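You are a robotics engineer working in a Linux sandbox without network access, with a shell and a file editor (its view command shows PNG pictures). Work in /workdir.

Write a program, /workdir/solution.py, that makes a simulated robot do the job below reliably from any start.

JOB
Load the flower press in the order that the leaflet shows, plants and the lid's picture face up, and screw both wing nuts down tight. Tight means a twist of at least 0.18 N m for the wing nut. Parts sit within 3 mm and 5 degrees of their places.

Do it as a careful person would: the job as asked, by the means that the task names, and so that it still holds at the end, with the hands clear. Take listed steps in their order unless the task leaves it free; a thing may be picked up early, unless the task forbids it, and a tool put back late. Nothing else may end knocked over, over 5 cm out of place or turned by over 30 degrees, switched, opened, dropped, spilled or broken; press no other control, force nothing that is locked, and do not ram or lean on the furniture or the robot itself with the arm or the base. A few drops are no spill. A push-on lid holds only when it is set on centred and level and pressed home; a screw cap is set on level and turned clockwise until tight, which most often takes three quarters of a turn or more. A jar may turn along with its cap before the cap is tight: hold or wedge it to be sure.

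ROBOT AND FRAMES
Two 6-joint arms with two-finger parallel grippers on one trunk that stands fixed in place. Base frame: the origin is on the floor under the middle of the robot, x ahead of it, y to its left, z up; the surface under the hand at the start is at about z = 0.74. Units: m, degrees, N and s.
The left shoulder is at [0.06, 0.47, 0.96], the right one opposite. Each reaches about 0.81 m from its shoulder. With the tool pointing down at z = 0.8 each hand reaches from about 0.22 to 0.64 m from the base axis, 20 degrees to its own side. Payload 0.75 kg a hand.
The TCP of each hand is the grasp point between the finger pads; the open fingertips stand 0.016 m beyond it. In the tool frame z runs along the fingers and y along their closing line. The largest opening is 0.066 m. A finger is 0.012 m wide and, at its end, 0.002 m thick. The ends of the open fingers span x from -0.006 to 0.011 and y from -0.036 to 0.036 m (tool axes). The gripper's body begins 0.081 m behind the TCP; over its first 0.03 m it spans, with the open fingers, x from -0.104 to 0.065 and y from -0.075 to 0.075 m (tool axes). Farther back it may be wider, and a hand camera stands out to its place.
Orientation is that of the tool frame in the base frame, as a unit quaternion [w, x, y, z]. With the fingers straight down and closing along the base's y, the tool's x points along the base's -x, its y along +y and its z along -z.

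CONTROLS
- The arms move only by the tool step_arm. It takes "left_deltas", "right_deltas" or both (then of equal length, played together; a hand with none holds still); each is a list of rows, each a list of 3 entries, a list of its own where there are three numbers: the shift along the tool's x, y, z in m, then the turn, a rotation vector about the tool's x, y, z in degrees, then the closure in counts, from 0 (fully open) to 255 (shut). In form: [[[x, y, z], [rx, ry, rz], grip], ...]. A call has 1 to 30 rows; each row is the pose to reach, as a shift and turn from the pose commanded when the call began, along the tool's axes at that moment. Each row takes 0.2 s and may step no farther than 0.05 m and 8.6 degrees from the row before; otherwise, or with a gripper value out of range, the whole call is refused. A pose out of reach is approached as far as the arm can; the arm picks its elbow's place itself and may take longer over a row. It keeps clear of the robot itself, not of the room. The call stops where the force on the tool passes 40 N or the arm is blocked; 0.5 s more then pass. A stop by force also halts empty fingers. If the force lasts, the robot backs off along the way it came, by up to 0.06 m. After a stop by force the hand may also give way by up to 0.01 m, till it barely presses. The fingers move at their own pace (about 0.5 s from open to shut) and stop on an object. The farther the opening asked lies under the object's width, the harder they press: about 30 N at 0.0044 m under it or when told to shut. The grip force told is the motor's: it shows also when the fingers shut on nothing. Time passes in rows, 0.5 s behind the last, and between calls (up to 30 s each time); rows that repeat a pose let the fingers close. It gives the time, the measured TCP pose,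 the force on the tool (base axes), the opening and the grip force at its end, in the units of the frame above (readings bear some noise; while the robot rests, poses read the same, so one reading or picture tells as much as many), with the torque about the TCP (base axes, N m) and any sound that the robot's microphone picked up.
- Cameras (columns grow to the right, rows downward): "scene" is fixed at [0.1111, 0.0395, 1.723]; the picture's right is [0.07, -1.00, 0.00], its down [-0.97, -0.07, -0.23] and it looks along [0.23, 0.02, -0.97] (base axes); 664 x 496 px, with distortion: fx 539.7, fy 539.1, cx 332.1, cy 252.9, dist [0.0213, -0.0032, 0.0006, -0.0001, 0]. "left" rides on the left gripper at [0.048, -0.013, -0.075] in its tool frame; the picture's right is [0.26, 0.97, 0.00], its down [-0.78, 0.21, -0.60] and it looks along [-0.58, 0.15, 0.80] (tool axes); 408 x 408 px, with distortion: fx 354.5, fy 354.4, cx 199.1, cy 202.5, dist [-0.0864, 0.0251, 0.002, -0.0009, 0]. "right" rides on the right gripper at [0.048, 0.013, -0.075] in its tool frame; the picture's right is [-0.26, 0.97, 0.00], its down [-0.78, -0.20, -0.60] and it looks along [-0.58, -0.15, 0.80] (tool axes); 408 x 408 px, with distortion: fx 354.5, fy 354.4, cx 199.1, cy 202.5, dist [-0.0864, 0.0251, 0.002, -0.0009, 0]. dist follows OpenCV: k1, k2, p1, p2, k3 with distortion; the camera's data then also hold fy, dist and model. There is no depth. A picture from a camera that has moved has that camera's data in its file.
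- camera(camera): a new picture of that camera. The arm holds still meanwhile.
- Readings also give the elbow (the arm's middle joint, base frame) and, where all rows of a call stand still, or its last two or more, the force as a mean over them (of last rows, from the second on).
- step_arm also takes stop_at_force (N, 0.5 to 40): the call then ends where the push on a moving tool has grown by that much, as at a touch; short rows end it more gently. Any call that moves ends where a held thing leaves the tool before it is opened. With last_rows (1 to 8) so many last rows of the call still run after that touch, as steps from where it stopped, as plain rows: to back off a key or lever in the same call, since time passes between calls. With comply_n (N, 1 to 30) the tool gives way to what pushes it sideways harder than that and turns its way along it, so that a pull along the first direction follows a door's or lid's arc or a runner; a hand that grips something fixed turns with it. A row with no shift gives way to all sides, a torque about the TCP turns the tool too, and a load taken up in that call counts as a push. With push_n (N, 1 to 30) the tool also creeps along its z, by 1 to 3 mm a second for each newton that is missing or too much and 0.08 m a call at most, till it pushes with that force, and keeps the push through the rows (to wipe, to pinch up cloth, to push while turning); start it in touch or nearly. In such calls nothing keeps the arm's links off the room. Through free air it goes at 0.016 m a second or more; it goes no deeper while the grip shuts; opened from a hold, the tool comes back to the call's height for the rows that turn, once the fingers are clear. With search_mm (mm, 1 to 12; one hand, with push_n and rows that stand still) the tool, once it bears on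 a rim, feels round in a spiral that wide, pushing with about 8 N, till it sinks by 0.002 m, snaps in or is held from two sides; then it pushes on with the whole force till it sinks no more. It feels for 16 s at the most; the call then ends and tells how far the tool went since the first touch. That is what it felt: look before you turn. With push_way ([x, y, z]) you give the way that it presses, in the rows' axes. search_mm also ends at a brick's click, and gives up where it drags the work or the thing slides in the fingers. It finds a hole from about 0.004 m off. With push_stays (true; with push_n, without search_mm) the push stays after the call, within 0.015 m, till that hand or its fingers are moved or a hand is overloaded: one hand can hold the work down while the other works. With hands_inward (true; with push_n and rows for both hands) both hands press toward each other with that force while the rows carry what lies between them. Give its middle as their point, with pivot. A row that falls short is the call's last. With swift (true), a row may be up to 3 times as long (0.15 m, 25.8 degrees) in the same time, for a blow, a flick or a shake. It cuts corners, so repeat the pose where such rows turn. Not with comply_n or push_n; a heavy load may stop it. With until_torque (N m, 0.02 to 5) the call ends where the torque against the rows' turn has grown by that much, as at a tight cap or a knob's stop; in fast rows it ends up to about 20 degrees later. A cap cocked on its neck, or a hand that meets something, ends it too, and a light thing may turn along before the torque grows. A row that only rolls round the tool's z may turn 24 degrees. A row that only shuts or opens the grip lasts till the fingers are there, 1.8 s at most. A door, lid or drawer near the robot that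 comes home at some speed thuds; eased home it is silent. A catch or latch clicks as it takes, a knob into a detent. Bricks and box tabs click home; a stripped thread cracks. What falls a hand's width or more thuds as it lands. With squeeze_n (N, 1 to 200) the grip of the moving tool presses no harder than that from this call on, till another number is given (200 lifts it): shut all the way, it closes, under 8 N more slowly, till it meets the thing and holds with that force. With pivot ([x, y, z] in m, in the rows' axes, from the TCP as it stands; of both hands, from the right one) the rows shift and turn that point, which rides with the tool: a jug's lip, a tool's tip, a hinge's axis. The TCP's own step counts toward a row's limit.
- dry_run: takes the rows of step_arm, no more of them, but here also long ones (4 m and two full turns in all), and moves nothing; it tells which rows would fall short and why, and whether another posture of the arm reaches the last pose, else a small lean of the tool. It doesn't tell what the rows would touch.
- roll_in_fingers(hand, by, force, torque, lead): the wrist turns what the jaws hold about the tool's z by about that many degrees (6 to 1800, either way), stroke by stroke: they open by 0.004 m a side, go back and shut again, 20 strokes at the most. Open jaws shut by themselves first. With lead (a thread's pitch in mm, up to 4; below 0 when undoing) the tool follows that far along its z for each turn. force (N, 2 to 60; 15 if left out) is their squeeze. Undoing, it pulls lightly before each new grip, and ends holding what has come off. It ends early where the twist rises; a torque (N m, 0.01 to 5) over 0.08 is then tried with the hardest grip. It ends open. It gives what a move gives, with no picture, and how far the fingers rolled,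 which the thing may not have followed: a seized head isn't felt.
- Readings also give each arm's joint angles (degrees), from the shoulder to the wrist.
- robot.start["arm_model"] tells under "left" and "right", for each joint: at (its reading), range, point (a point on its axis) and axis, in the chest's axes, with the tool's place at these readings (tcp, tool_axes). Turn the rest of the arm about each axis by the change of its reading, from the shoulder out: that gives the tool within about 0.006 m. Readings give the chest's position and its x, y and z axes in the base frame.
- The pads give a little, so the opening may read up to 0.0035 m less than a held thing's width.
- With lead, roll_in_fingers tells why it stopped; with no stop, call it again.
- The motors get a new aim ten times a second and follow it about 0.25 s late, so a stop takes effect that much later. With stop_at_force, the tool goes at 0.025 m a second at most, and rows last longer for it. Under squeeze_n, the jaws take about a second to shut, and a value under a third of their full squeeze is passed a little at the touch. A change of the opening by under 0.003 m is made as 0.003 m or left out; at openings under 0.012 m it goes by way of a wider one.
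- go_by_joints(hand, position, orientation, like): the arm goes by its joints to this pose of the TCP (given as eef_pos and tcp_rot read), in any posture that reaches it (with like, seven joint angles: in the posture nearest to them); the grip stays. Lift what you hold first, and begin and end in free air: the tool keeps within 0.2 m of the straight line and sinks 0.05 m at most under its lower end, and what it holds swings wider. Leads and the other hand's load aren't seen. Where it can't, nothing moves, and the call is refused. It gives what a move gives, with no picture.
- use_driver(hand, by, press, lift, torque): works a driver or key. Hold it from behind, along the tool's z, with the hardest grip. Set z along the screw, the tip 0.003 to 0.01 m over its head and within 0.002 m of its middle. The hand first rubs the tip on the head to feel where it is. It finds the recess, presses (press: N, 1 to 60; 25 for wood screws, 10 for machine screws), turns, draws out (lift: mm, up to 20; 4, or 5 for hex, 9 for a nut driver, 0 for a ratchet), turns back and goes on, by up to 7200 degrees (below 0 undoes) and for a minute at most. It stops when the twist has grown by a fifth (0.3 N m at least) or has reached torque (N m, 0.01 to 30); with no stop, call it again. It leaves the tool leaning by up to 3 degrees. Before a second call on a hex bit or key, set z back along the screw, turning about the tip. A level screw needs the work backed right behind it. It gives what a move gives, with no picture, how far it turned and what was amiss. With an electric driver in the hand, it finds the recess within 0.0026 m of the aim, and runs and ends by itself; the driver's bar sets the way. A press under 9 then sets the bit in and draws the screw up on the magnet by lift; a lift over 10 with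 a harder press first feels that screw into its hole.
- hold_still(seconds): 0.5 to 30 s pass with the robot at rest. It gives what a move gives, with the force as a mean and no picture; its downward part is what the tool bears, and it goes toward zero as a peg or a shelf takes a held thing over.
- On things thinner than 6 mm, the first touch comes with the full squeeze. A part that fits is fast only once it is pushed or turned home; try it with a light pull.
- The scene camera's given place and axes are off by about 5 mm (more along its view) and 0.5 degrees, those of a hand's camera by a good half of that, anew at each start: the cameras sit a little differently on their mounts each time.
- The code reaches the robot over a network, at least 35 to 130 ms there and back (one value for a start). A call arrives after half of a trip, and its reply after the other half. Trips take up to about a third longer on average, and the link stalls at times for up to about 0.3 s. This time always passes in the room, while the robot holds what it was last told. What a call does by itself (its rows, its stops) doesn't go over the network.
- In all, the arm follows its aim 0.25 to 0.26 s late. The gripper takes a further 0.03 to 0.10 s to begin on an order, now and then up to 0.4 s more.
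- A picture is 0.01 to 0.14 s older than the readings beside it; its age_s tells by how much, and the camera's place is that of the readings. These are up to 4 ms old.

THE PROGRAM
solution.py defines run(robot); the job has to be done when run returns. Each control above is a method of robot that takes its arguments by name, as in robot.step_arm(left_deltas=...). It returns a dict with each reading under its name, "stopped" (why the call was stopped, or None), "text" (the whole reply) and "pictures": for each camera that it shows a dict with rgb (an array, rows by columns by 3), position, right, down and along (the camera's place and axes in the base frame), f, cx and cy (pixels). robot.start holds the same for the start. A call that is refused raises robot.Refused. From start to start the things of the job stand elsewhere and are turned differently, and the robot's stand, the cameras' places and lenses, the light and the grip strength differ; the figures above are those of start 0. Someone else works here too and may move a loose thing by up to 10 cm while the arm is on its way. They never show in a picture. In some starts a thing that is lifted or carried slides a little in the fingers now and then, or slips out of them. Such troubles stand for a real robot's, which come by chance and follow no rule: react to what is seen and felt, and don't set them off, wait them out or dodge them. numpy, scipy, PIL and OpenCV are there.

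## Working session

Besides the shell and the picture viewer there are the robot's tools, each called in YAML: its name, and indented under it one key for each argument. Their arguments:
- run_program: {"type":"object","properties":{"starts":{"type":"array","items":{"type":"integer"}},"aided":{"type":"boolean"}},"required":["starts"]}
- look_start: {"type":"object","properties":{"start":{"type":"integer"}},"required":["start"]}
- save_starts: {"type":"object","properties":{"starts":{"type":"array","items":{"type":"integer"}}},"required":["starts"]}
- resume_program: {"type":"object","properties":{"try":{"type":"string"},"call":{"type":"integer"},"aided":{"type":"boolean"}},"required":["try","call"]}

Start 0 reads:
time_s: 0.0
left_eef_pos: [0.3729, 0.1892, 1.0122]
left_tcp_rot: [-0.008, 0.001, 1.0, 0.008]
left_ft_force: [-0.1, 0.5, -0.6]
left_ft_torque: [0.02, -0.02, -0.01]
left_finger_gap: 0.0661
left_grasp_force: 0.1
left_joint angles: [41.9, 13.1, 0.0, 82.0, 0.0, 86.1, 41.7]
left_elbow: [0.1541, 0.3859, 1.239]
right_eef_pos: [0.3281, -0.1308, 1.053]
right_tcp_rot: [-0.006, -0.002, 1.0, -0.009]
right_ft_force: [-0.4, 0.5, 0.2]
right_ft_torque: [0.03, 0.0, -0.01]
right_finger_gap: 0.0661
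right_grasp_force: 0.1
right_joint angles: [51.7, 15.5, 0.0, 70.8, -0.1, 95.0, 51.4]
right_elbow: [0.1451, -0.3621, 1.2331]
chest position: [-0.0001, -0.0001, 0.9601]
chest axes: [[1.0, 0.0, 0.0], [0.0, 1.0, 0.0], [0.0, 0.0, 1.0]]
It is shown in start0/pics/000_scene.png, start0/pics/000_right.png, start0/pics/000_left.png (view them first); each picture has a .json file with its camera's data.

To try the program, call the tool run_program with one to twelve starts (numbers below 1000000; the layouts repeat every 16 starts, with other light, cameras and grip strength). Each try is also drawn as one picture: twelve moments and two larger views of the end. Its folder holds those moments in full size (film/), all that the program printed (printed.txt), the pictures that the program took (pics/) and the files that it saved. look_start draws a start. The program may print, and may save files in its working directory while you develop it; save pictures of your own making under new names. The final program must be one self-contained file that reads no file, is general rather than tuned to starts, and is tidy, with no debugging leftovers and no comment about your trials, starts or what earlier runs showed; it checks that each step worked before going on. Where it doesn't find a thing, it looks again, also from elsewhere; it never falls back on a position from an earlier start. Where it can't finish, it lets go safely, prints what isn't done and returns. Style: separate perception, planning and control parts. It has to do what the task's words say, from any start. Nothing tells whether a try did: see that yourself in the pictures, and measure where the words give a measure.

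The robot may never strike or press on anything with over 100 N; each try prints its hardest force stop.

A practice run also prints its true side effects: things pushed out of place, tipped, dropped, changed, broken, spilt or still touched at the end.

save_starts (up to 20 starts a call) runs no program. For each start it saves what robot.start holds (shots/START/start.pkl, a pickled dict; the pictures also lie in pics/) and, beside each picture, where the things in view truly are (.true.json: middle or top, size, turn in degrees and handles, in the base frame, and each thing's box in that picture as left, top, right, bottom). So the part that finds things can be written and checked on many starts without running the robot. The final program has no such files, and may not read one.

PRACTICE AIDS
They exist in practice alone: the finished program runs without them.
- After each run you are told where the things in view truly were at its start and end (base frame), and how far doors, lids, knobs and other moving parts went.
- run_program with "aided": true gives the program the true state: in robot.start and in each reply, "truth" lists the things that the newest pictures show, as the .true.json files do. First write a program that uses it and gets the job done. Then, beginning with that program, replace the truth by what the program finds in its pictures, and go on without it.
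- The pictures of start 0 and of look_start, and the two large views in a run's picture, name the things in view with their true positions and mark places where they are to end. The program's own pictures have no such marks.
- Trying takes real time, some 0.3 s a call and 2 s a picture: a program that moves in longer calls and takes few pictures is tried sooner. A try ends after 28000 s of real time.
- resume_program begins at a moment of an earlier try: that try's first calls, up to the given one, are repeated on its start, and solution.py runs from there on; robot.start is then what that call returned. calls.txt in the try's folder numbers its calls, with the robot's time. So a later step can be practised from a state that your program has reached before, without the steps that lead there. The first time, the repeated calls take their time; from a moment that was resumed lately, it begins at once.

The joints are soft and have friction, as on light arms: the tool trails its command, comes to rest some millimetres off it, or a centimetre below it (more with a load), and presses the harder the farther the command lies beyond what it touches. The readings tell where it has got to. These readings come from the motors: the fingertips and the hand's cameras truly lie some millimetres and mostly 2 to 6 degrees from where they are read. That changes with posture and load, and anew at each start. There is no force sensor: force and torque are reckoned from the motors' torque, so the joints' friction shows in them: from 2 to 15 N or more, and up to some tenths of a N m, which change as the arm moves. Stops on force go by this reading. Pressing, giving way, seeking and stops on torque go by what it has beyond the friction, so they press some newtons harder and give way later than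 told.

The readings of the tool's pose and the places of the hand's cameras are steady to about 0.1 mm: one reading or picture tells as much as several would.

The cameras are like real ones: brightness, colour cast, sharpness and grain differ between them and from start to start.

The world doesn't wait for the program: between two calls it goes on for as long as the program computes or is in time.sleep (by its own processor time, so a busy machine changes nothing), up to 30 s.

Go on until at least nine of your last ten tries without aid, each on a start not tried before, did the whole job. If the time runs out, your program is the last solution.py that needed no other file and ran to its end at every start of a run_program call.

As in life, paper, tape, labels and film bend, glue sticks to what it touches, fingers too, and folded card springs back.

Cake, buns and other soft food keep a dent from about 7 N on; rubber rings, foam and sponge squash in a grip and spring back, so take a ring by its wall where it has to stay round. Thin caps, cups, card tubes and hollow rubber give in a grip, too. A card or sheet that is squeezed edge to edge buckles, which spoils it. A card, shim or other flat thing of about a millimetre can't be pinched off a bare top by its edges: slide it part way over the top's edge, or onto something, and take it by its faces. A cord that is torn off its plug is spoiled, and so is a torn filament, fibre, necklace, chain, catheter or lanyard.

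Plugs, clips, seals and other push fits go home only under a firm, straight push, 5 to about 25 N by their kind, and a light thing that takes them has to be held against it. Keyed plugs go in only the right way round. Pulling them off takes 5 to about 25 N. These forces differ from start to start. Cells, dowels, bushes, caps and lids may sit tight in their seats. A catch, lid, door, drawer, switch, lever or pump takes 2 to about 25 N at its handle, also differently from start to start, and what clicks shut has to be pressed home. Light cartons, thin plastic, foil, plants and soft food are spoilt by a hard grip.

```bash
cd /workdir; ls -laR . | head -50; cat start0/pics/*.json; nproc; free -g; python3 -V
```

```text
.:
total 16
drwxr-xr-x  4 agent agent 4096 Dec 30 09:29 .
drwxr-xr-x 22 root  root  4096 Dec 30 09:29 ..
drwxr-xr-x  2 agent agent 4096 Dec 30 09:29 pics
drwxr-xr-x  3 agent agent 4096 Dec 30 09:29 start0

./pics:
total 8
drwxr-xr-x 2 agent agent 4096 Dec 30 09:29 .
drwxr-xr-x 4 agent agent 4096 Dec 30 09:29 ..

./start0:
total 12
drwxr-xr-x 3 agent agent 4096 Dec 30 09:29 .
drwxr-xr-x 4 agent agent 4096 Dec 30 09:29 ..
drwxr-xr-x 2 agent agent 4096 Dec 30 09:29 pics

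./start0/pics:
total 964
drwxr-xr-x 2 agent agent   4096 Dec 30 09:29 .
drwxr-xr-x 3 agent agent   4096 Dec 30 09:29 ..
-rw-r--r-- 1 agent agent    273 Jan  1  1970 000_left.json
-rw-r--r-- 1 agent agent 238946 Jan  1  1970 000_left.png
-rw-r--r-- 1 agent agent    279 Jan  1  1970 000_right.json
-rw-r--r-- 1 agent agent 262464 Jan  1  1970 000_right.png
-rw-r--r-- 1 agent agent    275 Jan  1  1970 000_scene.json
-rw-r--r-- 1 agent agent 458383 Jan  1  1970 000_scene.png
{"position": [0.3247, 0.176, 1.0868], "right": [-0.2535, 0.9672, 0.0182], "down": [0.7859, 0.195, 0.5869], "along": [0.5641, 0.163, -0.8095], "f": 354.5, "cx": 199.1, "cy": 202.5, "fy": 354.4, "dist": [-0.0864, 0.0251, 0.002, -0.0009, 0], "model": "radial", "age_s": 0.016}{"position": [0.2815, -0.1175, 1.1284], "right": [0.2516, 0.9675, -0.0215], "down": [0.7845, -0.1909, 0.5899], "along": [0.5667, -0.1654, -0.8071], "f": 354.5, "cx": 199.1, "cy": 202.5, "fy": 354.4, "dist": [-0.0864, 0.0251, 0.002, -0.0009, 0], "model": "radial", "age_s": 0.019}{"position": [0.1111, 0.0395, 1.723], "right": [0.0701, -0.9975, 0.0], "down": [-0.9709, -0.0682, -0.2297], "along": [0.2291, 0.0161, -0.9733], "f": 539.7, "cx": 332.1, "cy": 252.9, "fy": 539.1, "dist": [0.0213, -0.0032, 0.0006, -0.0001, 0], "model": "radial", "age_s": 0.02}2
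               total        used        free      shared  buff/cache   available
Mem:               3           0           3           0           0           3
Swap:              0           0           0
Python 3.13.15
```

View /workdir/start0/pics/000_scene.png

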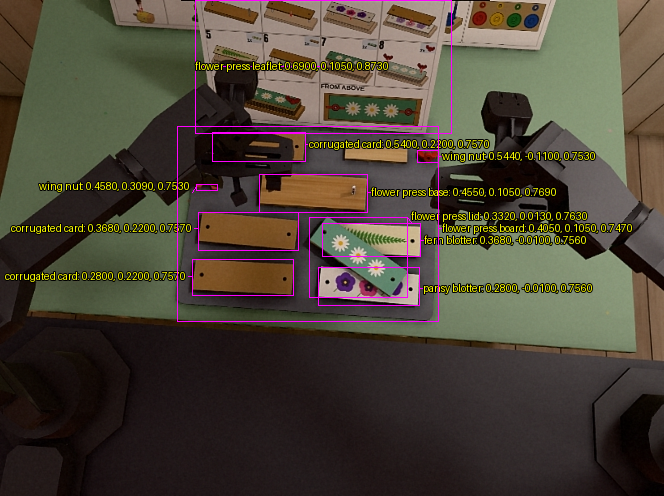

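View /workdir/start0/pics/000_left.png

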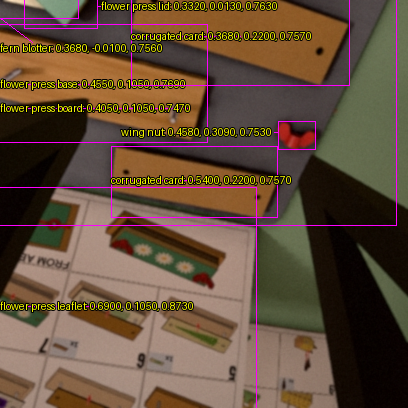

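View /workdir/start0/pics/000_right.png

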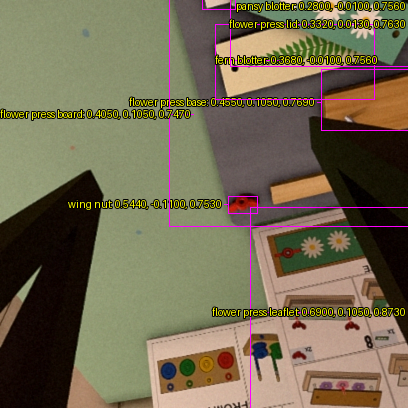

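save_starts:
  starts: [0,1,2,3,4,5,6,7,8,9,10,11,12,13,14,15,16,17,18,19]

```text
shots/0: start.pkl, pics/000_scene.true.json, pics/000_right.true.json, pics/000_left.true.json
shots/1: start.pkl, pics/000_scene.true.json, pics/000_right.true.json, pics/000_left.true.json
shots/2: start.pkl, pics/000_scene.true.json, pics/000_right.true.json, pics/000_left.true.json
shots/3: start.pkl, pics/000_scene.true.json, pics/000_right.true.json, pics/000_left.true.json
shots/4: start.pkl, pics/000_scene.true.json, pics/000_right.true.json, pics/000_left.true.json
shots/5: start.pkl, pics/000_scene.true.json, pics/000_right.true.json, pics/000_left.true.json
shots/6: start.pkl, pics/000_scene.true.json, pics/000_right.true.json, pics/000_left.true.json
shots/7: start.pkl, pics/000_scene.true.json, pics/000_right.true.json, pics/000_left.true.json
shots/8: start.pkl, pics/000_scene.true.json, pics/000_right.true.json, pics/000_left.true.json
shots/9: start.pkl, pics/000_scene.true.json, pics/000_right.true.json, pics/000_left.true.json
shots/10: start.pkl, pics/000_scene.true.json, pics/000_right.true.json, pics/000_left.true.json
shots/11: start.pkl, pics/000_scene.true.json, pics/000_right.true.json, pics/000_left.true.json
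shots/12: start.pkl, pics/000_scene.true.json, pics/000_right.true.json, pics/000_left.true.json
shots/13: start.pkl, pics/000_scene.true.json, pics/000_right.true.json, pics/000_left.true.json
shots/14: start.pkl, pics/000_scene.true.json, pics/000_right.true.json, pics/000_left.true.json
shots/15: start.pkl, pics/000_scene.true.json, pics/000_right.true.json, pics/000_left.true.json
shots/16: start.pkl, pics/000_scene.true.json, pics/000_right.true.json, pics/000_left.true.json
shots/17: start.pkl, pics/000_scene.true.json, pics/000_right.true.json, pics/000_left.true.json
shots/18: start.pkl, pics/000_scene.true.json, pics/000_right.true.json, pics/000_left.true.json
shots/19: start.pkl, pics/000_scene.true.json, pics/000_right.true.json, pics/000_left.true.json
```

```bash
cd /workdir; ls -la shots/0 shots/0/pics; cat shots/0/pics/000_scene.true.json; echo; python3 -c "
import pickle
d=pickle.load(open('shots/0/start.pkl','rb'))
for k,v in d.items():
    if k=='pictures':
        for c,p in v.items():
            print(c,{a:(b if a!='rgb' else b.shape) for a,b in p.items()})
    else: print(k,':',v)
"; pip list 2>/dev/null
```

```text
shots/0:
total 1960
drwxr-xr-x  3 agent agent    4096 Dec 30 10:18 .
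drwxr-xr-x 22 agent agent    4096 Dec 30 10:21 ..
drwxr-xr-x  2 agent agent    4096 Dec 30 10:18 pics
-rw-r--r--  1 agent agent 1991817 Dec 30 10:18 start.pkl

shots/0/pics:
total 988
drwxr-xr-x 2 agent agent   4096 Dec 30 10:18 .
drwxr-xr-x 3 agent agent   4096 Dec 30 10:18 ..
-rw-r--r-- 1 agent agent    273 Jan  1  1970 000_left.json
-rw-r--r-- 1 agent agent 233636 Jan  1  1970 000_left.png
-rw-r--r-- 1 agent agent   1849 Jan  1  1970 000_left.true.json
-rw-r--r-- 1 agent agent    279 Jan  1  1970 000_right.json
-rw-r--r-- 1 agent agent 266293 Jan  1  1970 000_right.png
-rw-r--r-- 1 agent agent   1822 Jan  1  1970 000_right.true.json
-rw-r--r-- 1 agent agent    275 Jan  1  1970 000_scene.json
-rw-r--r-- 1 agent agent 470320 Jan  1  1970 000_scene.png
-rw-r--r-- 1 agent agent   1942 Jan  1  1970 000_scene.true.json
{"time_s": 0.0, "things": [{"name": "flower press base", "centre": [0.455, 0.105, 0.769], "size": [0.2, 0.064, 0.046], "yaw": -90.0, "tilt": 0, "foot_top_z": [0.746, 0.792], "box": [259, 174, 367, 212]}, {"name": "corrugated card", "centre": [0.28, 0.22, 0.757], "size": [0.18, 0.056, 0.004], "yaw": -89.0, "tilt": 0, "foot_top_z": [0.755, 0.759], "box": [192, 259, 293, 295]}, {"name": "pansy blotter", "centre": [0.28, -0.01, 0.756], "size": [0.18, 0.056, 0.002], "yaw": -91.0, "tilt": 0, "foot_top_z": [0.755, 0.757], "box": [318, 267, 419, 305]}, {"name": "corrugated card", "centre": [0.368, 0.22, 0.757], "size": [0.18, 0.056, 0.004], "yaw": -91.0, "tilt": 0, "foot_top_z": [0.755, 0.759], "box": [198, 212, 298, 250]}, {"name": "fern blotter", "centre": [0.368, -0.01, 0.756], "size": [0.18, 0.056, 0.002], "yaw": -89.0, "tilt": 0, "foot_top_z": [0.755, 0.757], "box": [322, 223, 420, 256]}, {"name": "corrugated card", "centre": [0.54, 0.22, 0.757], "size": [0.18,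 0.056, 0.004], "yaw": -88.0, "tilt": 0, "foot_top_z": [0.755, 0.759], "box": [212, 132, 305, 161]}, {"name": "flower press lid", "centre": [0.332, 0.013, 0.763], "size": [0.18, 0.056, 0.012], "yaw": 58.0, "tilt": 0, "foot_top_z": [0.757, 0.769], "box": [309, 217, 407, 297]}, {"name": "wing nut", "centre": [0.458, 0.309, 0.753], "size": [0.04, 0.016, 0.021], "yaw": -91.0, "tilt": 96, "foot_top_z": [0.74, 0.766], "box": [196, 184, 217, 190]}, {"name": "wing nut", "centre": [0.544, -0.11, 0.753], "size": [0.04, 0.016, 0.021], "yaw": 91.0, "tilt": 118, "foot_top_z": [0.741, 0.765], "box": [417, 150, 438, 162]}, {"name": "flower press board", "centre": [0.405, 0.105, 0.747], "size": [0.47, 0.36, 0.015], "yaw": -90.0, "tilt": 0, "foot_top_z": [0.74, 0.755], "box": [177, 126, 438, 321]}, {"name": "flower press leaflet", "centre": [0.69, 0.105, 0.873], "size": [0.42, 0.193, 0.265], "yaw": -90.0, "tilt": 0, "foot_top_z": [0.74, 1.005], "box": [195, 0, 451, 133]}]}
stopped : None
text : time_s: 0.0
left_eef_pos: [0.3729, 0.1892, 1.0122]
left_tcp_rot: [-0.008, 0.001, 1.0, 0.008]
left_ft_force: [-0.1, 0.5, -0.6]
left_ft_torque: [0.02, -0.02, -0.01]
left_finger_gap: 0.0661
left_grasp_force: 0.1
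left_joint angles: [41.9, 13.1, 0.0, 82.0, 0.0, 86.1, 41.7]
left_elbow: [0.1541, 0.3859, 1.239]
right_eef_pos: [0.3281, -0.1308, 1.053]
right_tcp_rot: [-0.006, -0.002, 1.0, -0.009]
right_ft_force: [-0.4, 0.5, 0.2]
right_ft_torque: [0.03, 0.0, -0.01]
right_finger_gap: 0.0661
right_grasp_force: 0.1
right_joint angles: [51.7, 15.5, 0.0, 70.8, -0.1, 95.0, 51.4]
right_elbow: [0.1451, -0.3621, 1.2331]
chest position: [-0.0001, -0.0001, 0.9601]
chest axes: [[1.0, 0.0, 0.0], [0.0, 1.0, 0.0], [0.0, 0.0, 1.0]]
time_s : 0.0
left_eef_pos : [0.3729, 0.1892, 1.0122]
left_tcp_rot : [-0.008, 0.001, 1.0, 0.008]
left_ft_force : [-0.1, 0.5, -0.6]
left_ft_torque : [0.02, -0.02, -0.01]
left_finger_gap : 0.0661
left_grasp_force : 0.1
left_joint angles : [41.9, 13.1, 0.0, 82.0, 0.0, 86.1, 41.7]
left_elbow : [0.1541, 0.3859, 1.239]
right_eef_pos : [0.3281, -0.1308, 1.053]
right_tcp_rot : [-0.006, -0.002, 1.0, -0.009]
right_ft_force : [-0.4, 0.5, 0.2]
right_ft_torque : [0.03, 0.0, -0.01]
right_finger_gap : 0.0661
right_grasp_force : 0.1
right_joint angles : [51.7, 15.5, 0.0, 70.8, -0.1, 95.0, 51.4]
right_elbow : [0.1451, -0.3621, 1.2331]
chest position : [-0.0001, -0.0001, 0.9601]
chest axes : [[1.0, 0.0, 0.0], [0.0, 1.0, 0.0], [0.0, 0.0, 1.0]]
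scene {'position': array([0.1111, 0.0395, 1.723 ]), 'right': array([ 0.0701, -0.9975,  0.    ]), 'down': array([-0.9709, -0.0682, -0.2297]), 'along': array([ 0.2291,  0.0161, -0.9733]), 'f': 539.7, 'cx': 332.1, 'cy': 252.9, 'fy': 539.1, 'dist': array([ 0.0213, -0.0032,  0.0006, -0.0001,  0.    ]), 'model': 'radial', 'age_s': 0.02, 'rgb': (496, 664, 3)}
right {'position': array([ 0.2815, -0.1175,  1.1284]), 'right': array([ 0.2516,  0.9675, -0.0215]), 'down': array([ 0.7845, -0.1909,  0.5899]), 'along': array([ 0.5667, -0.1654, -0.8071]), 'f': 354.5, 'cx': 199.1, 'cy': 202.5, 'fy': 354.4, 'dist': array([-0.0864,  0.0251,  0.002 , -0.0009,  0.    ]), 'model': 'radial', 'age_s': 0.019, 'rgb': (408, 408, 3)}
left {'position': array([0.3247, 0.176 , 1.0868]), 'right': array([-0.2535,  0.9672,  0.0182]), 'down': array([0.7859, 0.195 , 0.5869]), 'along': array([ 0.5641,  0.163 , -0.8095]), 'f': 354.5, 'cx': 199.1, 'cy': 202.5, 'fy': 354.4, 'dist': array([-0.0864,  0.0251,  0.002 , -0.0009,  0.    ]), 'model': 'radial', 'age_s': 0.016, 'rgb': (408, 408, 3)}
arm_model : {'left': {'at': [41.93, 13.09, 0.0, 82.04, -0.04, 86.14, 41.74], 'range': [[-175.0, 175.0], [-104.0, 70.0], [0.0, 0.0], [2.0, 178.0], [-175.0, 175.0], [-105.0, 126.0], [-175.0, 175.0]], 'point': [[0.06, 0.47, -0.048], [0.06, 0.47, 0.0], [0.06, 0.47, 0.0], [0.1537, 0.3859, 0.2787], [0.3019, 0.2527, 0.2609], [0.376, 0.1862, 0.2519], [0.3743, 0.1878, 0.1472]], 'axis': [[0.0, 0.0, -1.0], [0.6682, 0.744, 0.0], [0.0, 0.0, 0.0], [0.6682, 0.744, 0.0], [-0.741, 0.6655, 0.0893], [0.6683, 0.7439, 0.0006], [0.016, -0.0152, 0.9998]], 'slides': [False, False, False, False, False, False, False], 'tcp': [0.3729, 0.1892, 0.0522], 'tool_axes': [[-0.9999, 0.0025, 0.0153], [0.0027, 0.9999, 0.0152], [-0.0152, 0.0152, -0.9998]]}, 'right':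 {'at': [51.7, 15.48, 0.0, 70.79, -0.06, 95.0, 51.41], 'range': [[-175.0, 175.0], [-104.0, 70.0], [0.0, 0.0], [2.0, 178.0], [-175.0, 175.0], [-105.0, 126.0], [-175.0, 175.0]], 'point': [[0.06, -0.47, -0.0481], [0.06, -0.47, 0.0], [0.06, -0.47, 0.0], [0.1452, -0.3621, 0.2732], [0.2689, -0.2055, 0.2862], [0.3308, -0.1272, 0.2927], [0.3294, -0.1291, 0.188]], 'axis': [[0.0, 0.0, 1.0], [-0.7847, 0.6198, 0.0], [0.0, 0.0, 0.0], [-0.7847, 0.6198, 0.0], [0.6185, 0.7831, 0.065], [-0.7847, 0.6199, -0.001], [-0.013, -0.018, -0.9998]], 'slides': [False, False, False, False, False, False, False], 'tcp': [0.3283, -0.1308, 0.093], 'tool_axes': [[-0.9999, -0.004, 0.0123], [-0.0042, 0.9998, -0.018], [-0.0122, -0.018, -0.9998]]}}
```

```bash
cd /workdir; mkdir -p view; python3 -c "
import pickle,cv2,numpy as np
for g in range(4):
    ims=[]
    for s in range(g*4,g*4+4):
        d=pickle.load(open(f'shots/{s}/start.pkl','rb'))
        im=d['pictures']['scene']['rgb'][:,:,::-1].copy()
        cv2.putText(im,str(s),(10,480),0,1,(255,255,255),2)
        ims.append(im)
    cv2.imwrite(f'view/grid{g}.png',np.vstack([np.hstack(ims[:2]),np.hstack(ims[2:])]))
"
```

```text
(no output)
```

View /workdir/view/grid0.png

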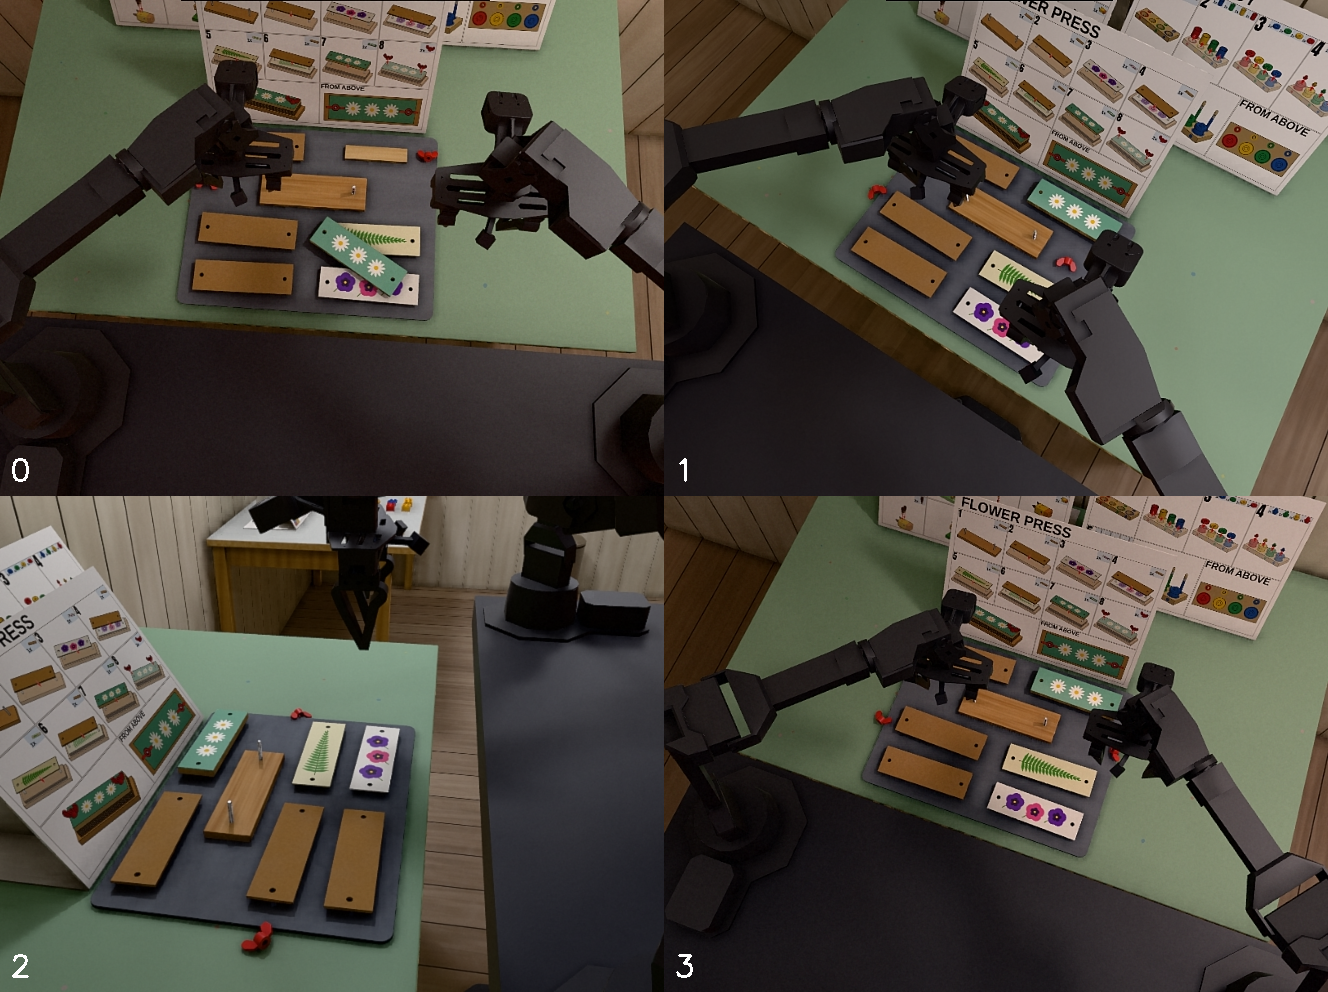

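View /workdir/view/grid1.png

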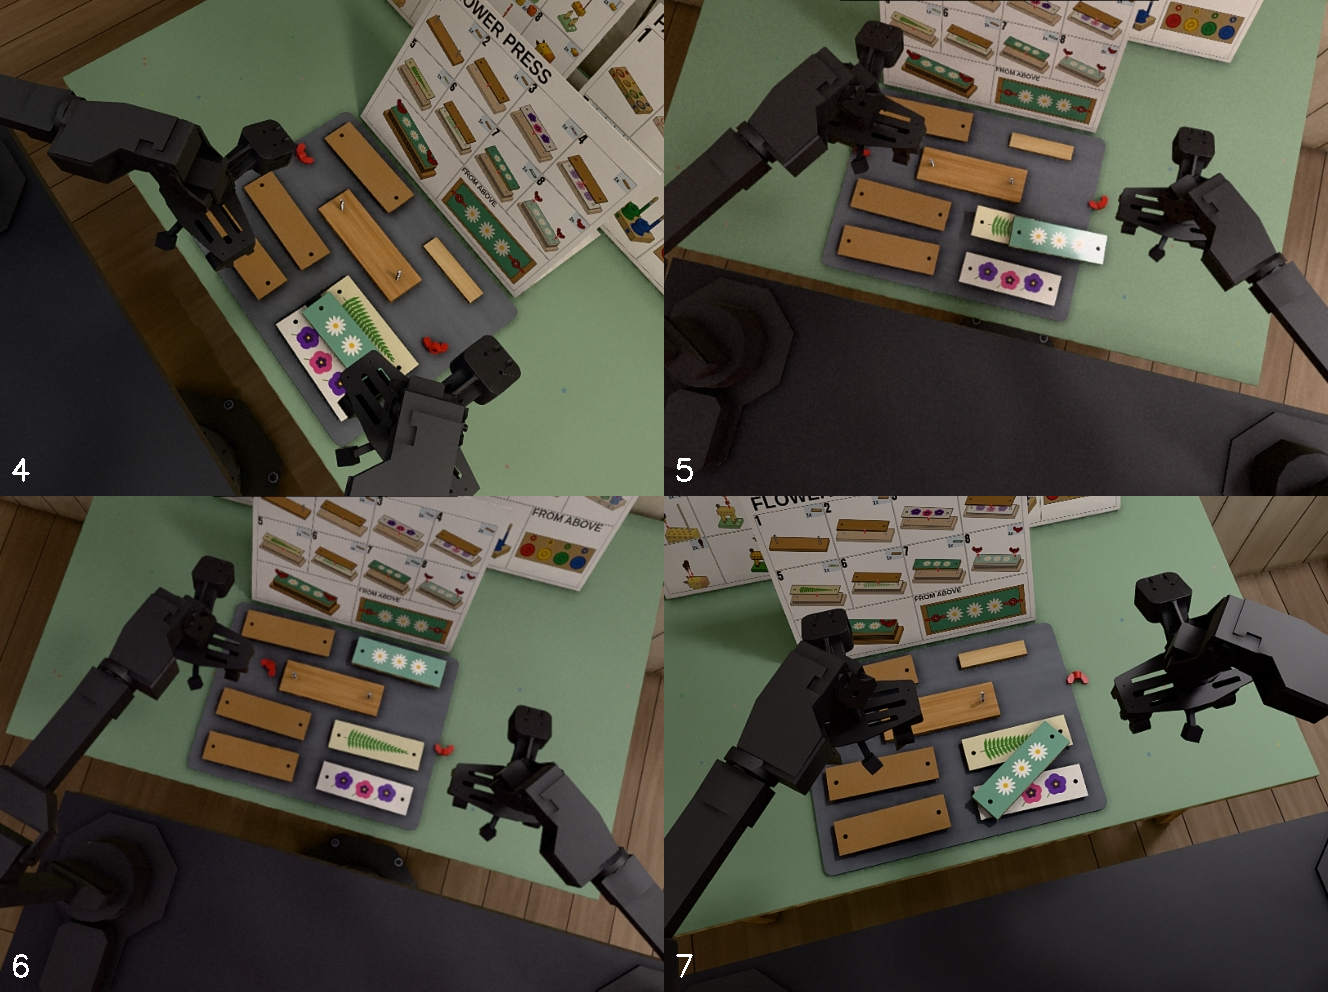

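View /workdir/view/grid2.png

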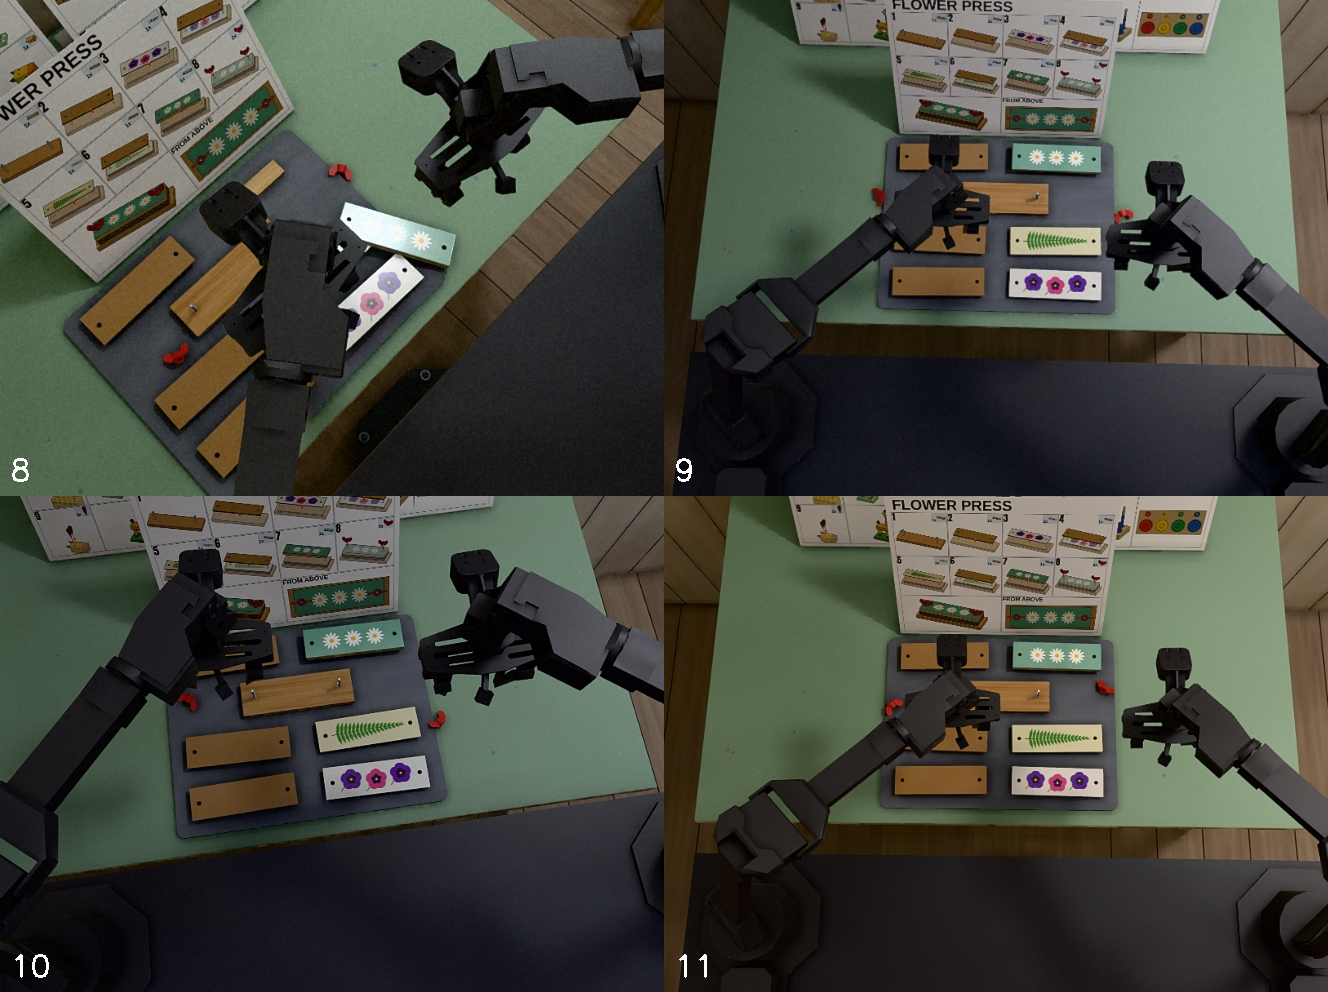

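View /workdir/view/grid3.png

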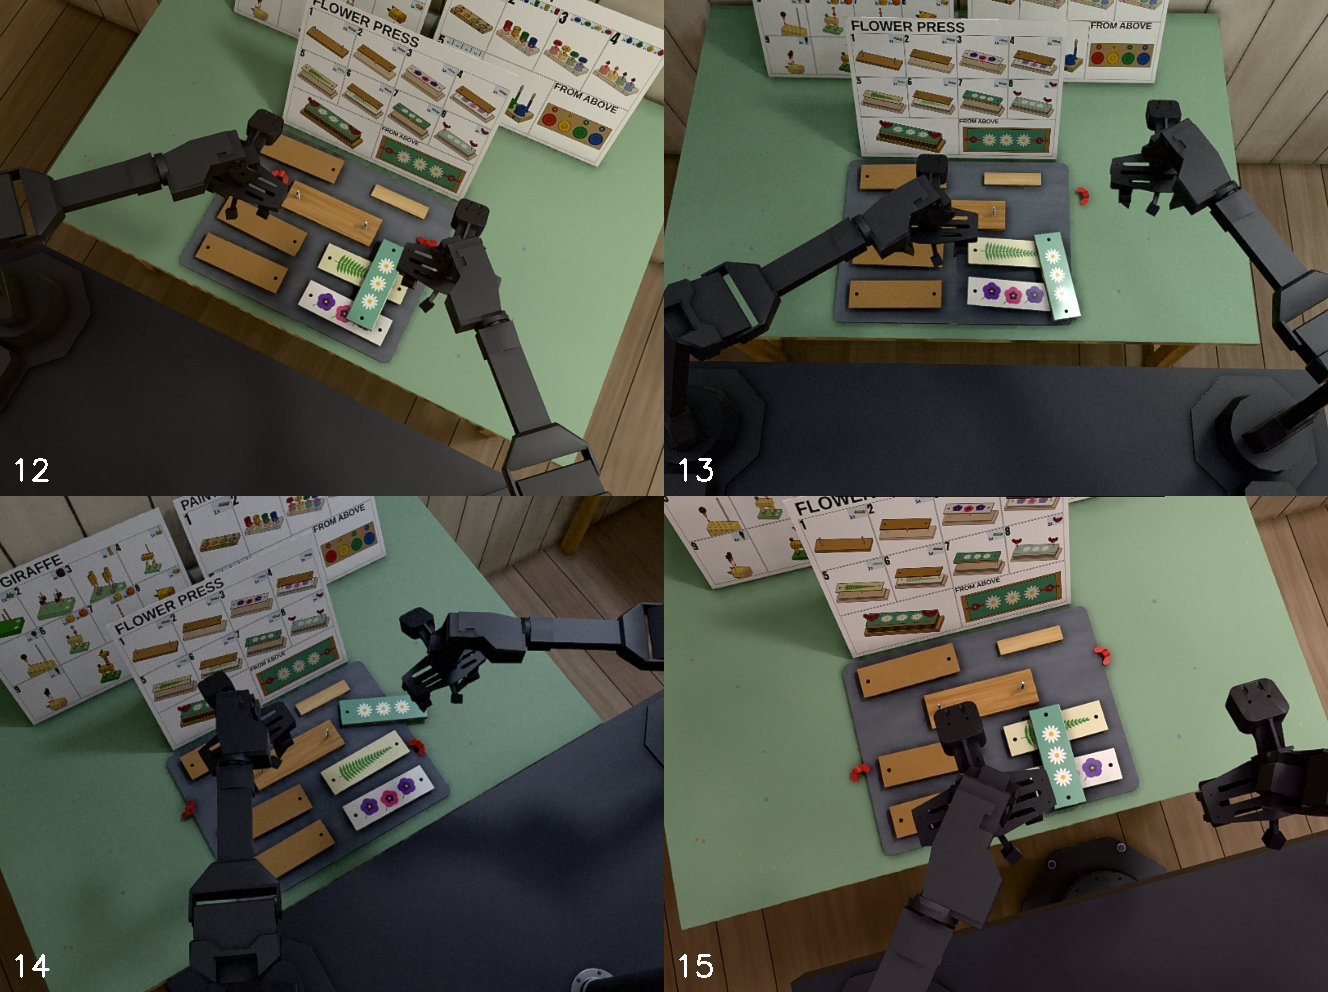

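```bash
cd /workdir; python3 -c "
import json,pickle
for s in range(20):
    th={}
    for c in ['scene','left','right']:
        for t in json.load(open(f'shots/{s}/pics/000_{c}.true.json'))['things']:
            th[(t['name'],tuple(t['centre']))]=t
    d=pickle.load(open(f'shots/{s}/start.pkl','rb'))
    p=d['pictures']['scene']
    print('---',s,'cam',p['position'],p['along'],p['f'],p['rgb'].shape,d['pictures']['left']['rgb'].shape,d['pictures']['left']['f'])
    if s<17:
      for k,t in th.items():
        if s>2 and t['name'] in('corrugated card','flower press board','flower press leaflet','pansy blotter'): continue
        print('  ',t['name'][-10:],t['centre'],t['yaw'],t['tilt'],t['foot_top_z'], {a:b for a,b in t.items() if a not in ('name','centre','yaw','tilt','foot_top_z','size','box')} or '')
"
```

```text
--- 0 cam [0.1111 0.0395 1.723 ] [ 0.2291  0.0161 -0.9733] 539.7 (496, 664, 3) (408, 408, 3) 354.5
   press base [0.455, 0.105, 0.769] -90.0 0 [0.746, 0.792] 
   gated card [0.28, 0.22, 0.757] -89.0 0 [0.755, 0.759] 
   sy blotter [0.28, -0.01, 0.756] -91.0 0 [0.755, 0.757] 
   gated card [0.368, 0.22, 0.757] -91.0 0 [0.755, 0.759] 
   rn blotter [0.368, -0.01, 0.756] -89.0 0 [0.755, 0.757] 
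   gated card [0.54, 0.22, 0.757] -88.0 0 [0.755, 0.759] 
    press lid [0.332, 0.013, 0.763] 58.0 0 [0.757, 0.769] 
   wing nut [0.458, 0.309, 0.753] -91.0 96 [0.74, 0.766] 
   wing nut [0.544, -0.11, 0.753] 91.0 118 [0.741, 0.765] 
   ress board [0.405, 0.105, 0.747] -90.0 0 [0.74, 0.755] 
   ss leaflet [0.69, 0.105, 0.873] -90.0 0 [0.74, 1.005] 
--- 1 cam [ 0.1581 -0.0564  1.6702] [ 0.2844  0.1788 -0.9419] 510.8 (496, 664, 3) (408, 408, 3) 354.5
   press base [0.505, 0.155, 0.769] -90.0 0 [0.746, 0.792] 
   gated card [0.33, 0.27, 0.757] -89.0 0 [0.755, 0.759] 
   sy blotter [0.33, 0.04, 0.756] -91.0 0 [0.755, 0.757] 
   gated card [0.418, 0.27, 0.757] -91.0 0 [0.755, 0.759] 
   rn blotter [0.418, 0.04, 0.756] -89.0 0 [0.755, 0.757] 
   gated card [0.59, 0.27, 0.757] -89.0 0 [0.755, 0.759] 
    press lid [0.59, 0.04, 0.761] -91.0 0 [0.755, 0.767] 
   wing nut [0.429, 0.397, 0.747] -40.0 96 [0.734, 0.76] 
   wing nut [0.495, 0.001, 0.753] -77.0 96 [0.74, 0.766] 
   ress board [0.455, 0.155, 0.747] -90.0 0 [0.74, 0.755] 
   ss leaflet [0.74, 0.155, 0.873] -90.0 0 [0.74, 1.005] 
--- 2 cam [0.2658 0.7712 1.3135] [ 0.1404 -0.8277 -0.5433] 636.4 (496, 664, 3) (408, 408, 3) 354.5
   press base [0.505, 0.055, 0.769] -90.0 0 [0.746, 0.792] 
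   gated card [0.33, 0.17, 0.757] -89.0 0 [0.755, 0.759] 
   sy blotter [0.33, -0.06, 0.756] -91.0 0 [0.755, 0.757] 
   gated card [0.418, 0.17, 0.757] -91.0 0 [0.755, 0.759] 
   rn blotter [0.418, -0.06, 0.756] -89.0 0 [0.755, 0.757] 
   gated card [0.59, 0.17, 0.757] -89.0 0 [0.755, 0.759] 
    press lid [0.59, -0.06, 0.761] -91.0 0 [0.755, 0.767] 
   wing nut [0.421, 0.308, 0.747] 55.0 96 [0.734, 0.76] 
   wing nut [0.478, -0.185, 0.747] -142.0 96 [0.734, 0.76] 
   ress board [0.455, 0.055, 0.747] -90.0 0 [0.74, 0.755] 
--- 3 cam [-0.026  -0.0469  2.0253] [ 0.2932  0.1061 -0.9502] 672.0 (496, 664, 3) (408, 408, 3) 354.5
   press base [0.455, 0.105, 0.769] -90.0 0 [0.746, 0.792] 
   rn blotter [0.368, -0.01, 0.756] -89.0 0 [0.755, 0.757] 
    press lid [0.54, -0.01, 0.761] -91.0 0 [0.755, 0.767] 
   wing nut [0.36, 0.347, 0.747] 72.0 96 [0.734, 0.76] 
   wing nut [0.452, -0.123, 0.753] 6.0 122 [0.739, 0.766] 
--- 4 cam [ 0.284  -0.2171  1.7127] [ 0.2023  0.284  -0.9372] 629.5 (496, 664, 3) (408, 408, 3) 354.5
   press base [0.555, 0.055, 0.769] -90.0 0 [0.746, 0.792] 
   rn blotter [0.468, -0.06, 0.756] -89.0 0 [0.755, 0.757] 
    press lid [0.429, -0.068, 0.763] 93.0 0 [0.757, 0.769] 
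   wing nut [0.563, 0.256, 0.753] 86.0 96 [0.74, 0.766] 
   wing nut [0.537, -0.142, 0.753] 125.0 118 [0.741, 0.765] 
--- 5 cam [0.1968 0.0516 1.7509] [ 0.1259  0.0313 -0.9916] 544.7 (496, 664, 3) (408, 408, 3) 354.5
   press base [0.455, 0.155, 0.769] -90.0 0 [0.746, 0.792] 
   rn blotter [0.368, 0.039, 0.766] -89.0 10 [0.75, 0.782] 
    press lid [0.369, -0.03, 0.761] 93.0 10 [0.74, 0.783] 
   wing nut [0.457, 0.373, 0.753] 48.0 118 [0.741, 0.765] 
   wing nut [0.459, -0.091, 0.747] 128.0 96 [0.734, 0.76] 
--- 6 cam [0.2503 0.1312 1.7578] [ 0.1332  0.037  -0.9904] 512.6 (496, 664, 3) (408, 408, 3) 354.5
   press base [0.505, 0.205, 0.769] -90.0 0 [0.746, 0.792] 
   rn blotter [0.418, 0.09, 0.756] -89.0 0 [0.755, 0.757] 
    press lid [0.59, 0.09, 0.761] -91.0 0 [0.755, 0.767] 
   wing nut [0.514, 0.338, 0.753] -130.0 118 [0.741, 0.765] 
   wing nut [0.446, -0.043, 0.747] 105.0 96 [0.734, 0.76] 
--- 7 cam [0.1033 0.1202 1.7205] [ 0.3071 -0.0773 -0.9485] 602.0 (496, 664, 3) (408, 408, 3) 354.5
   press base [0.505, 0.105, 0.769] -90.0 0 [0.746, 0.792] 
   rn blotter [0.418, -0.01, 0.756] -89.0 0 [0.755, 0.757] 
    press lid [0.368, -0.004, 0.763] 123.0 0 [0.757, 0.769] 
   wing nut [0.5, 0.261, 0.753] 49.0 96 [0.74, 0.766] 
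   wing nut [0.512, -0.145, 0.747] -98.0 96 [0.734, 0.76] 
--- 8 cam [0.2103 0.2015 1.7426] [ 0.2103 -0.2096 -0.9549] 672.0 (496, 664, 3) (408, 408, 3) 354.5
   press base [0.501, 0.112, 0.769] -90.0 0 [0.746, 0.792] 
   rn blotter [0.414, -0.003, 0.765] -89.0 9 [0.75, 0.779] 
    press lid [0.372, -0.108, 0.756] 29.0 9 [0.74, 0.772] 
   wing nut [0.473, 0.252, 0.753] 78.0 118 [0.741, 0.765] 
   wing nut [0.509, -0.127, 0.747] -146.0 96 [0.734, 0.76] 
--- 9 cam [0.0951 0.0486 2.0654] [ 0.2209  0.0059 -0.9753] 672.0 (496, 664, 3) (408, 408, 3) 354.5
   press base [0.505, 0.055, 0.769] -90.0 0 [0.746, 0.792] 
   rn blotter [0.418, -0.06, 0.756] -89.0 0 [0.755, 0.757] 
    press lid [0.59, -0.06, 0.761] -91.0 0 [0.755, 0.767] 
   wing nut [0.506, 0.301, 0.748] -156.0 123 [0.735, 0.76] 
   wing nut [0.477, -0.198, 0.747] -70.0 96 [0.734, 0.76] 
--- 10 cam [0.0963 0.0993 1.7283] [ 0.2506 -0.0372 -0.9674] 570.3 (496, 664, 3) (408, 408, 3) 354.5
   press base [0.455, 0.105, 0.769] -90.0 0 [0.746, 0.792] 
   rn blotter [0.368, -0.01, 0.756] -89.0 0 [0.755, 0.757] 
    press lid [0.54, -0.01, 0.761] -91.0 0 [0.755, 0.767] 
   wing nut [0.468, 0.3, 0.753] -134.0 118 [0.741, 0.765] 
   wing nut [0.369, -0.138, 0.747] 134.0 96 [0.734, 0.76] 
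--- 11 cam [0.0911 0.0526 2.0735] [ 0.2228  0.0025 -0.9749] 672.0 (496, 664, 3) (408, 408, 3) 354.5
   press base [0.505, 0.055, 0.769] -90.0 0 [0.746, 0.792] 
   rn blotter [0.418, -0.06, 0.756] -89.0 0 [0.755, 0.757] 
    press lid [0.59, -0.06, 0.761] -91.0 0 [0.755, 0.767] 
   wing nut [0.482, 0.272, 0.753] -45.0 118 [0.741, 0.765] 
   wing nut [0.526, -0.159, 0.753] 53.0 118 [0.741, 0.765] 
--- 12 cam [ 0.073  -0.1338  2.0581] [ 0.2585  0.1267 -0.9577] 672.0 (496, 664, 3) (408, 408, 3) 354.5
   press base [0.5, 0.074, 0.769] -90.0 0 [0.746, 0.792] 
   rn blotter [0.413, -0.041, 0.756] -89.0 0 [0.755, 0.757] 
    press lid [0.404, -0.075, 0.763] 1.0 0 [0.757, 0.769] 
   wing nut [0.528, 0.207, 0.753] -89.0 96 [0.74, 0.766] 
   wing nut [0.529, -0.127, 0.753] 102.0 118 [0.741, 0.765] 
--- 13 cam [-0.0673 -0.0156  2.0278] [ 0.3569  0.0055 -0.9341] 672.0 (496, 664, 3) (408, 408, 3) 354.5
   press base [0.505, 0.055, 0.769] -90.0 0 [0.746, 0.792] 
   rn blotter [0.418, -0.06, 0.767] -89.0 10 [0.75, 0.784] 
    press lid [0.373, -0.149, 0.758] -168.0 10 [0.744, 0.772] 
   wing nut [0.451, 0.318, 0.747] 171.0 96 [0.734, 0.76] 
   wing nut [0.557, -0.21, 0.747] -164.0 96 [0.734, 0.76] 
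--- 14 cam [-0.0381  0.4131  2.0327] [ 0.3376 -0.1988 -0.9201] 672.0 (496, 664, 3) (408, 408, 3) 354.5
   press base [0.455, 0.205, 0.769] -90.0 0 [0.746, 0.792] 
   rn blotter [0.368, 0.09, 0.756] -89.0 0 [0.755, 0.757] 
    press lid [0.451, -0.005, 0.752] 65.0 0 [0.746, 0.758] 
   wing nut [0.461, 0.443, 0.752] 122.0 132 [0.735, 0.769] 
   wing nut [0.344, -0.022, 0.753] -168.0 118 [0.741, 0.765] 
--- 15 cam [0.305  0.2427 1.7341] [ 0.1606 -0.0431 -0.9861] 551.9 (496, 664, 3) (408, 408, 3) 354.5
   press base [0.555, 0.205, 0.769] -90.0 0 [0.746, 0.792] 
   rn blotter [0.468, 0.09, 0.756] -89.0 0 [0.755, 0.757] 
    press lid [0.418, 0.103, 0.763] 179.0 0 [0.757, 0.769] 
   wing nut [0.483, 0.45, 0.747] -69.0 96 [0.734, 0.76] 
   wing nut [0.58, -0.034, 0.748] -161.0 89 [0.74, 0.756] 
--- 16 cam [-0.0909  0.1307  2.0286] [ 0.3458 -0.0474 -0.9371] 672.0 (496, 664, 3) (408, 408, 3) 354.5
   press base [0.455, 0.105, 0.769] -90.0 0 [0.746, 0.792] 
   rn blotter [0.368, -0.01, 0.756] -89.0 0 [0.755, 0.757] 
    press lid [0.332, 0.013, 0.763] 58.0 0 [0.757, 0.769] 
   wing nut [0.458, 0.309, 0.753] -91.0 96 [0.74, 0.766] 
   wing nut [0.544, -0.11, 0.753] 91.0 118 [0.741, 0.765] 
--- 17 cam [1.0620e-01 1.0000e-04 2.0385e+00] [ 0.2345  0.0984 -0.9671] 672.0 (496, 664, 3) (408, 408, 3) 354.5
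--- 18 cam [-0.0205  0.1908  2.0222] [ 0.3511 -0.14   -0.9258] 672.0 (496, 664, 3) (408, 408, 3) 354.5
--- 19 cam [0.1753 0.2481 1.7147] [ 0.2028 -0.2259 -0.9528] 672.0 (496, 664, 3) (408, 408, 3) 354.5
```

look_start:
  start: 2

```text
time_s: 0.0
left_eef_pos: [0.3326, 0.1208, 1.046]
left_tcp_rot: [-0.007, 0.002, 1.0, 0.009]
left_ft_force: [-0.1, 0.8, 0.5]
left_ft_torque: [-0.01, 0.02, 0.02]
left_finger_gap: 0.0659
left_grasp_force: 0.1
left_joint angles: [52.0, 17.7, 0.0, 68.8, 0.0, 94.8, 51.8]
left_elbow: [0.151, 0.353, 1.2281]
right_eef_pos: [0.3696, -0.194, 0.9878]
right_tcp_rot: [-0.008, -0.001, 1.0, -0.007]
right_ft_force: [-0.2, -0.4, 0.1]
right_ft_torque: [0.02, 0.0, 0.0]
right_finger_gap: 0.0659
right_grasp_force: 0.0
right_joint angles: [41.7, 12.6, 0.0, 87.4, 0.0, 81.2, 41.5]
right_elbow: [0.1518, -0.3879, 1.24]
chest position: [-0.0001, 0.0001, 0.96]
chest axes: [[1.0, 0.0, 0.0], [0.0, 1.0, 0.0], [0.0, 0.0, 1.0]]
pictures: runs/002_start2/pics/000_scene.png, runs/002_start2/pics/000_right.png, runs/002_start2/pics/000_left.png
```

View /workdir/runs/002_start2/pics/000_scene.png

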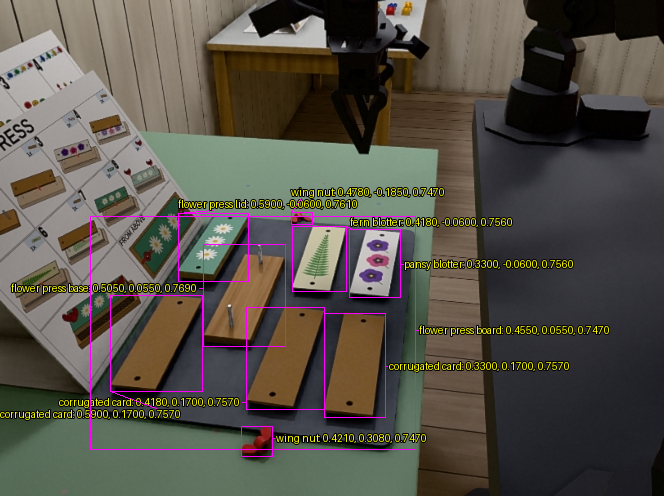

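```bash
cd /workdir; python3 -c "
import pickle,cv2,numpy as np
d=pickle.load(open(f'shots/4/start.pkl','rb'))
im=d['pictures']['scene']['rgb'][:,:,::-1]
cv2.imwrite('view/a.png',cv2.resize(im[0:400,260:664],None,fx=3,fy=3,interpolation=cv2.INTER_CUBIC))
ims=[]
for s in [1,3,4,8,13,15]:
    d=pickle.load(open(f'shots/{s}/start.pkl','rb'))
    ims.append(np.vstack([d['pictures'][c]['rgb'][:,:,::-1] for c in ['left','right']]))
cv2.imwrite('view/b.png',np.hstack(ims[:4]))
"
```

```text
(no output)
```

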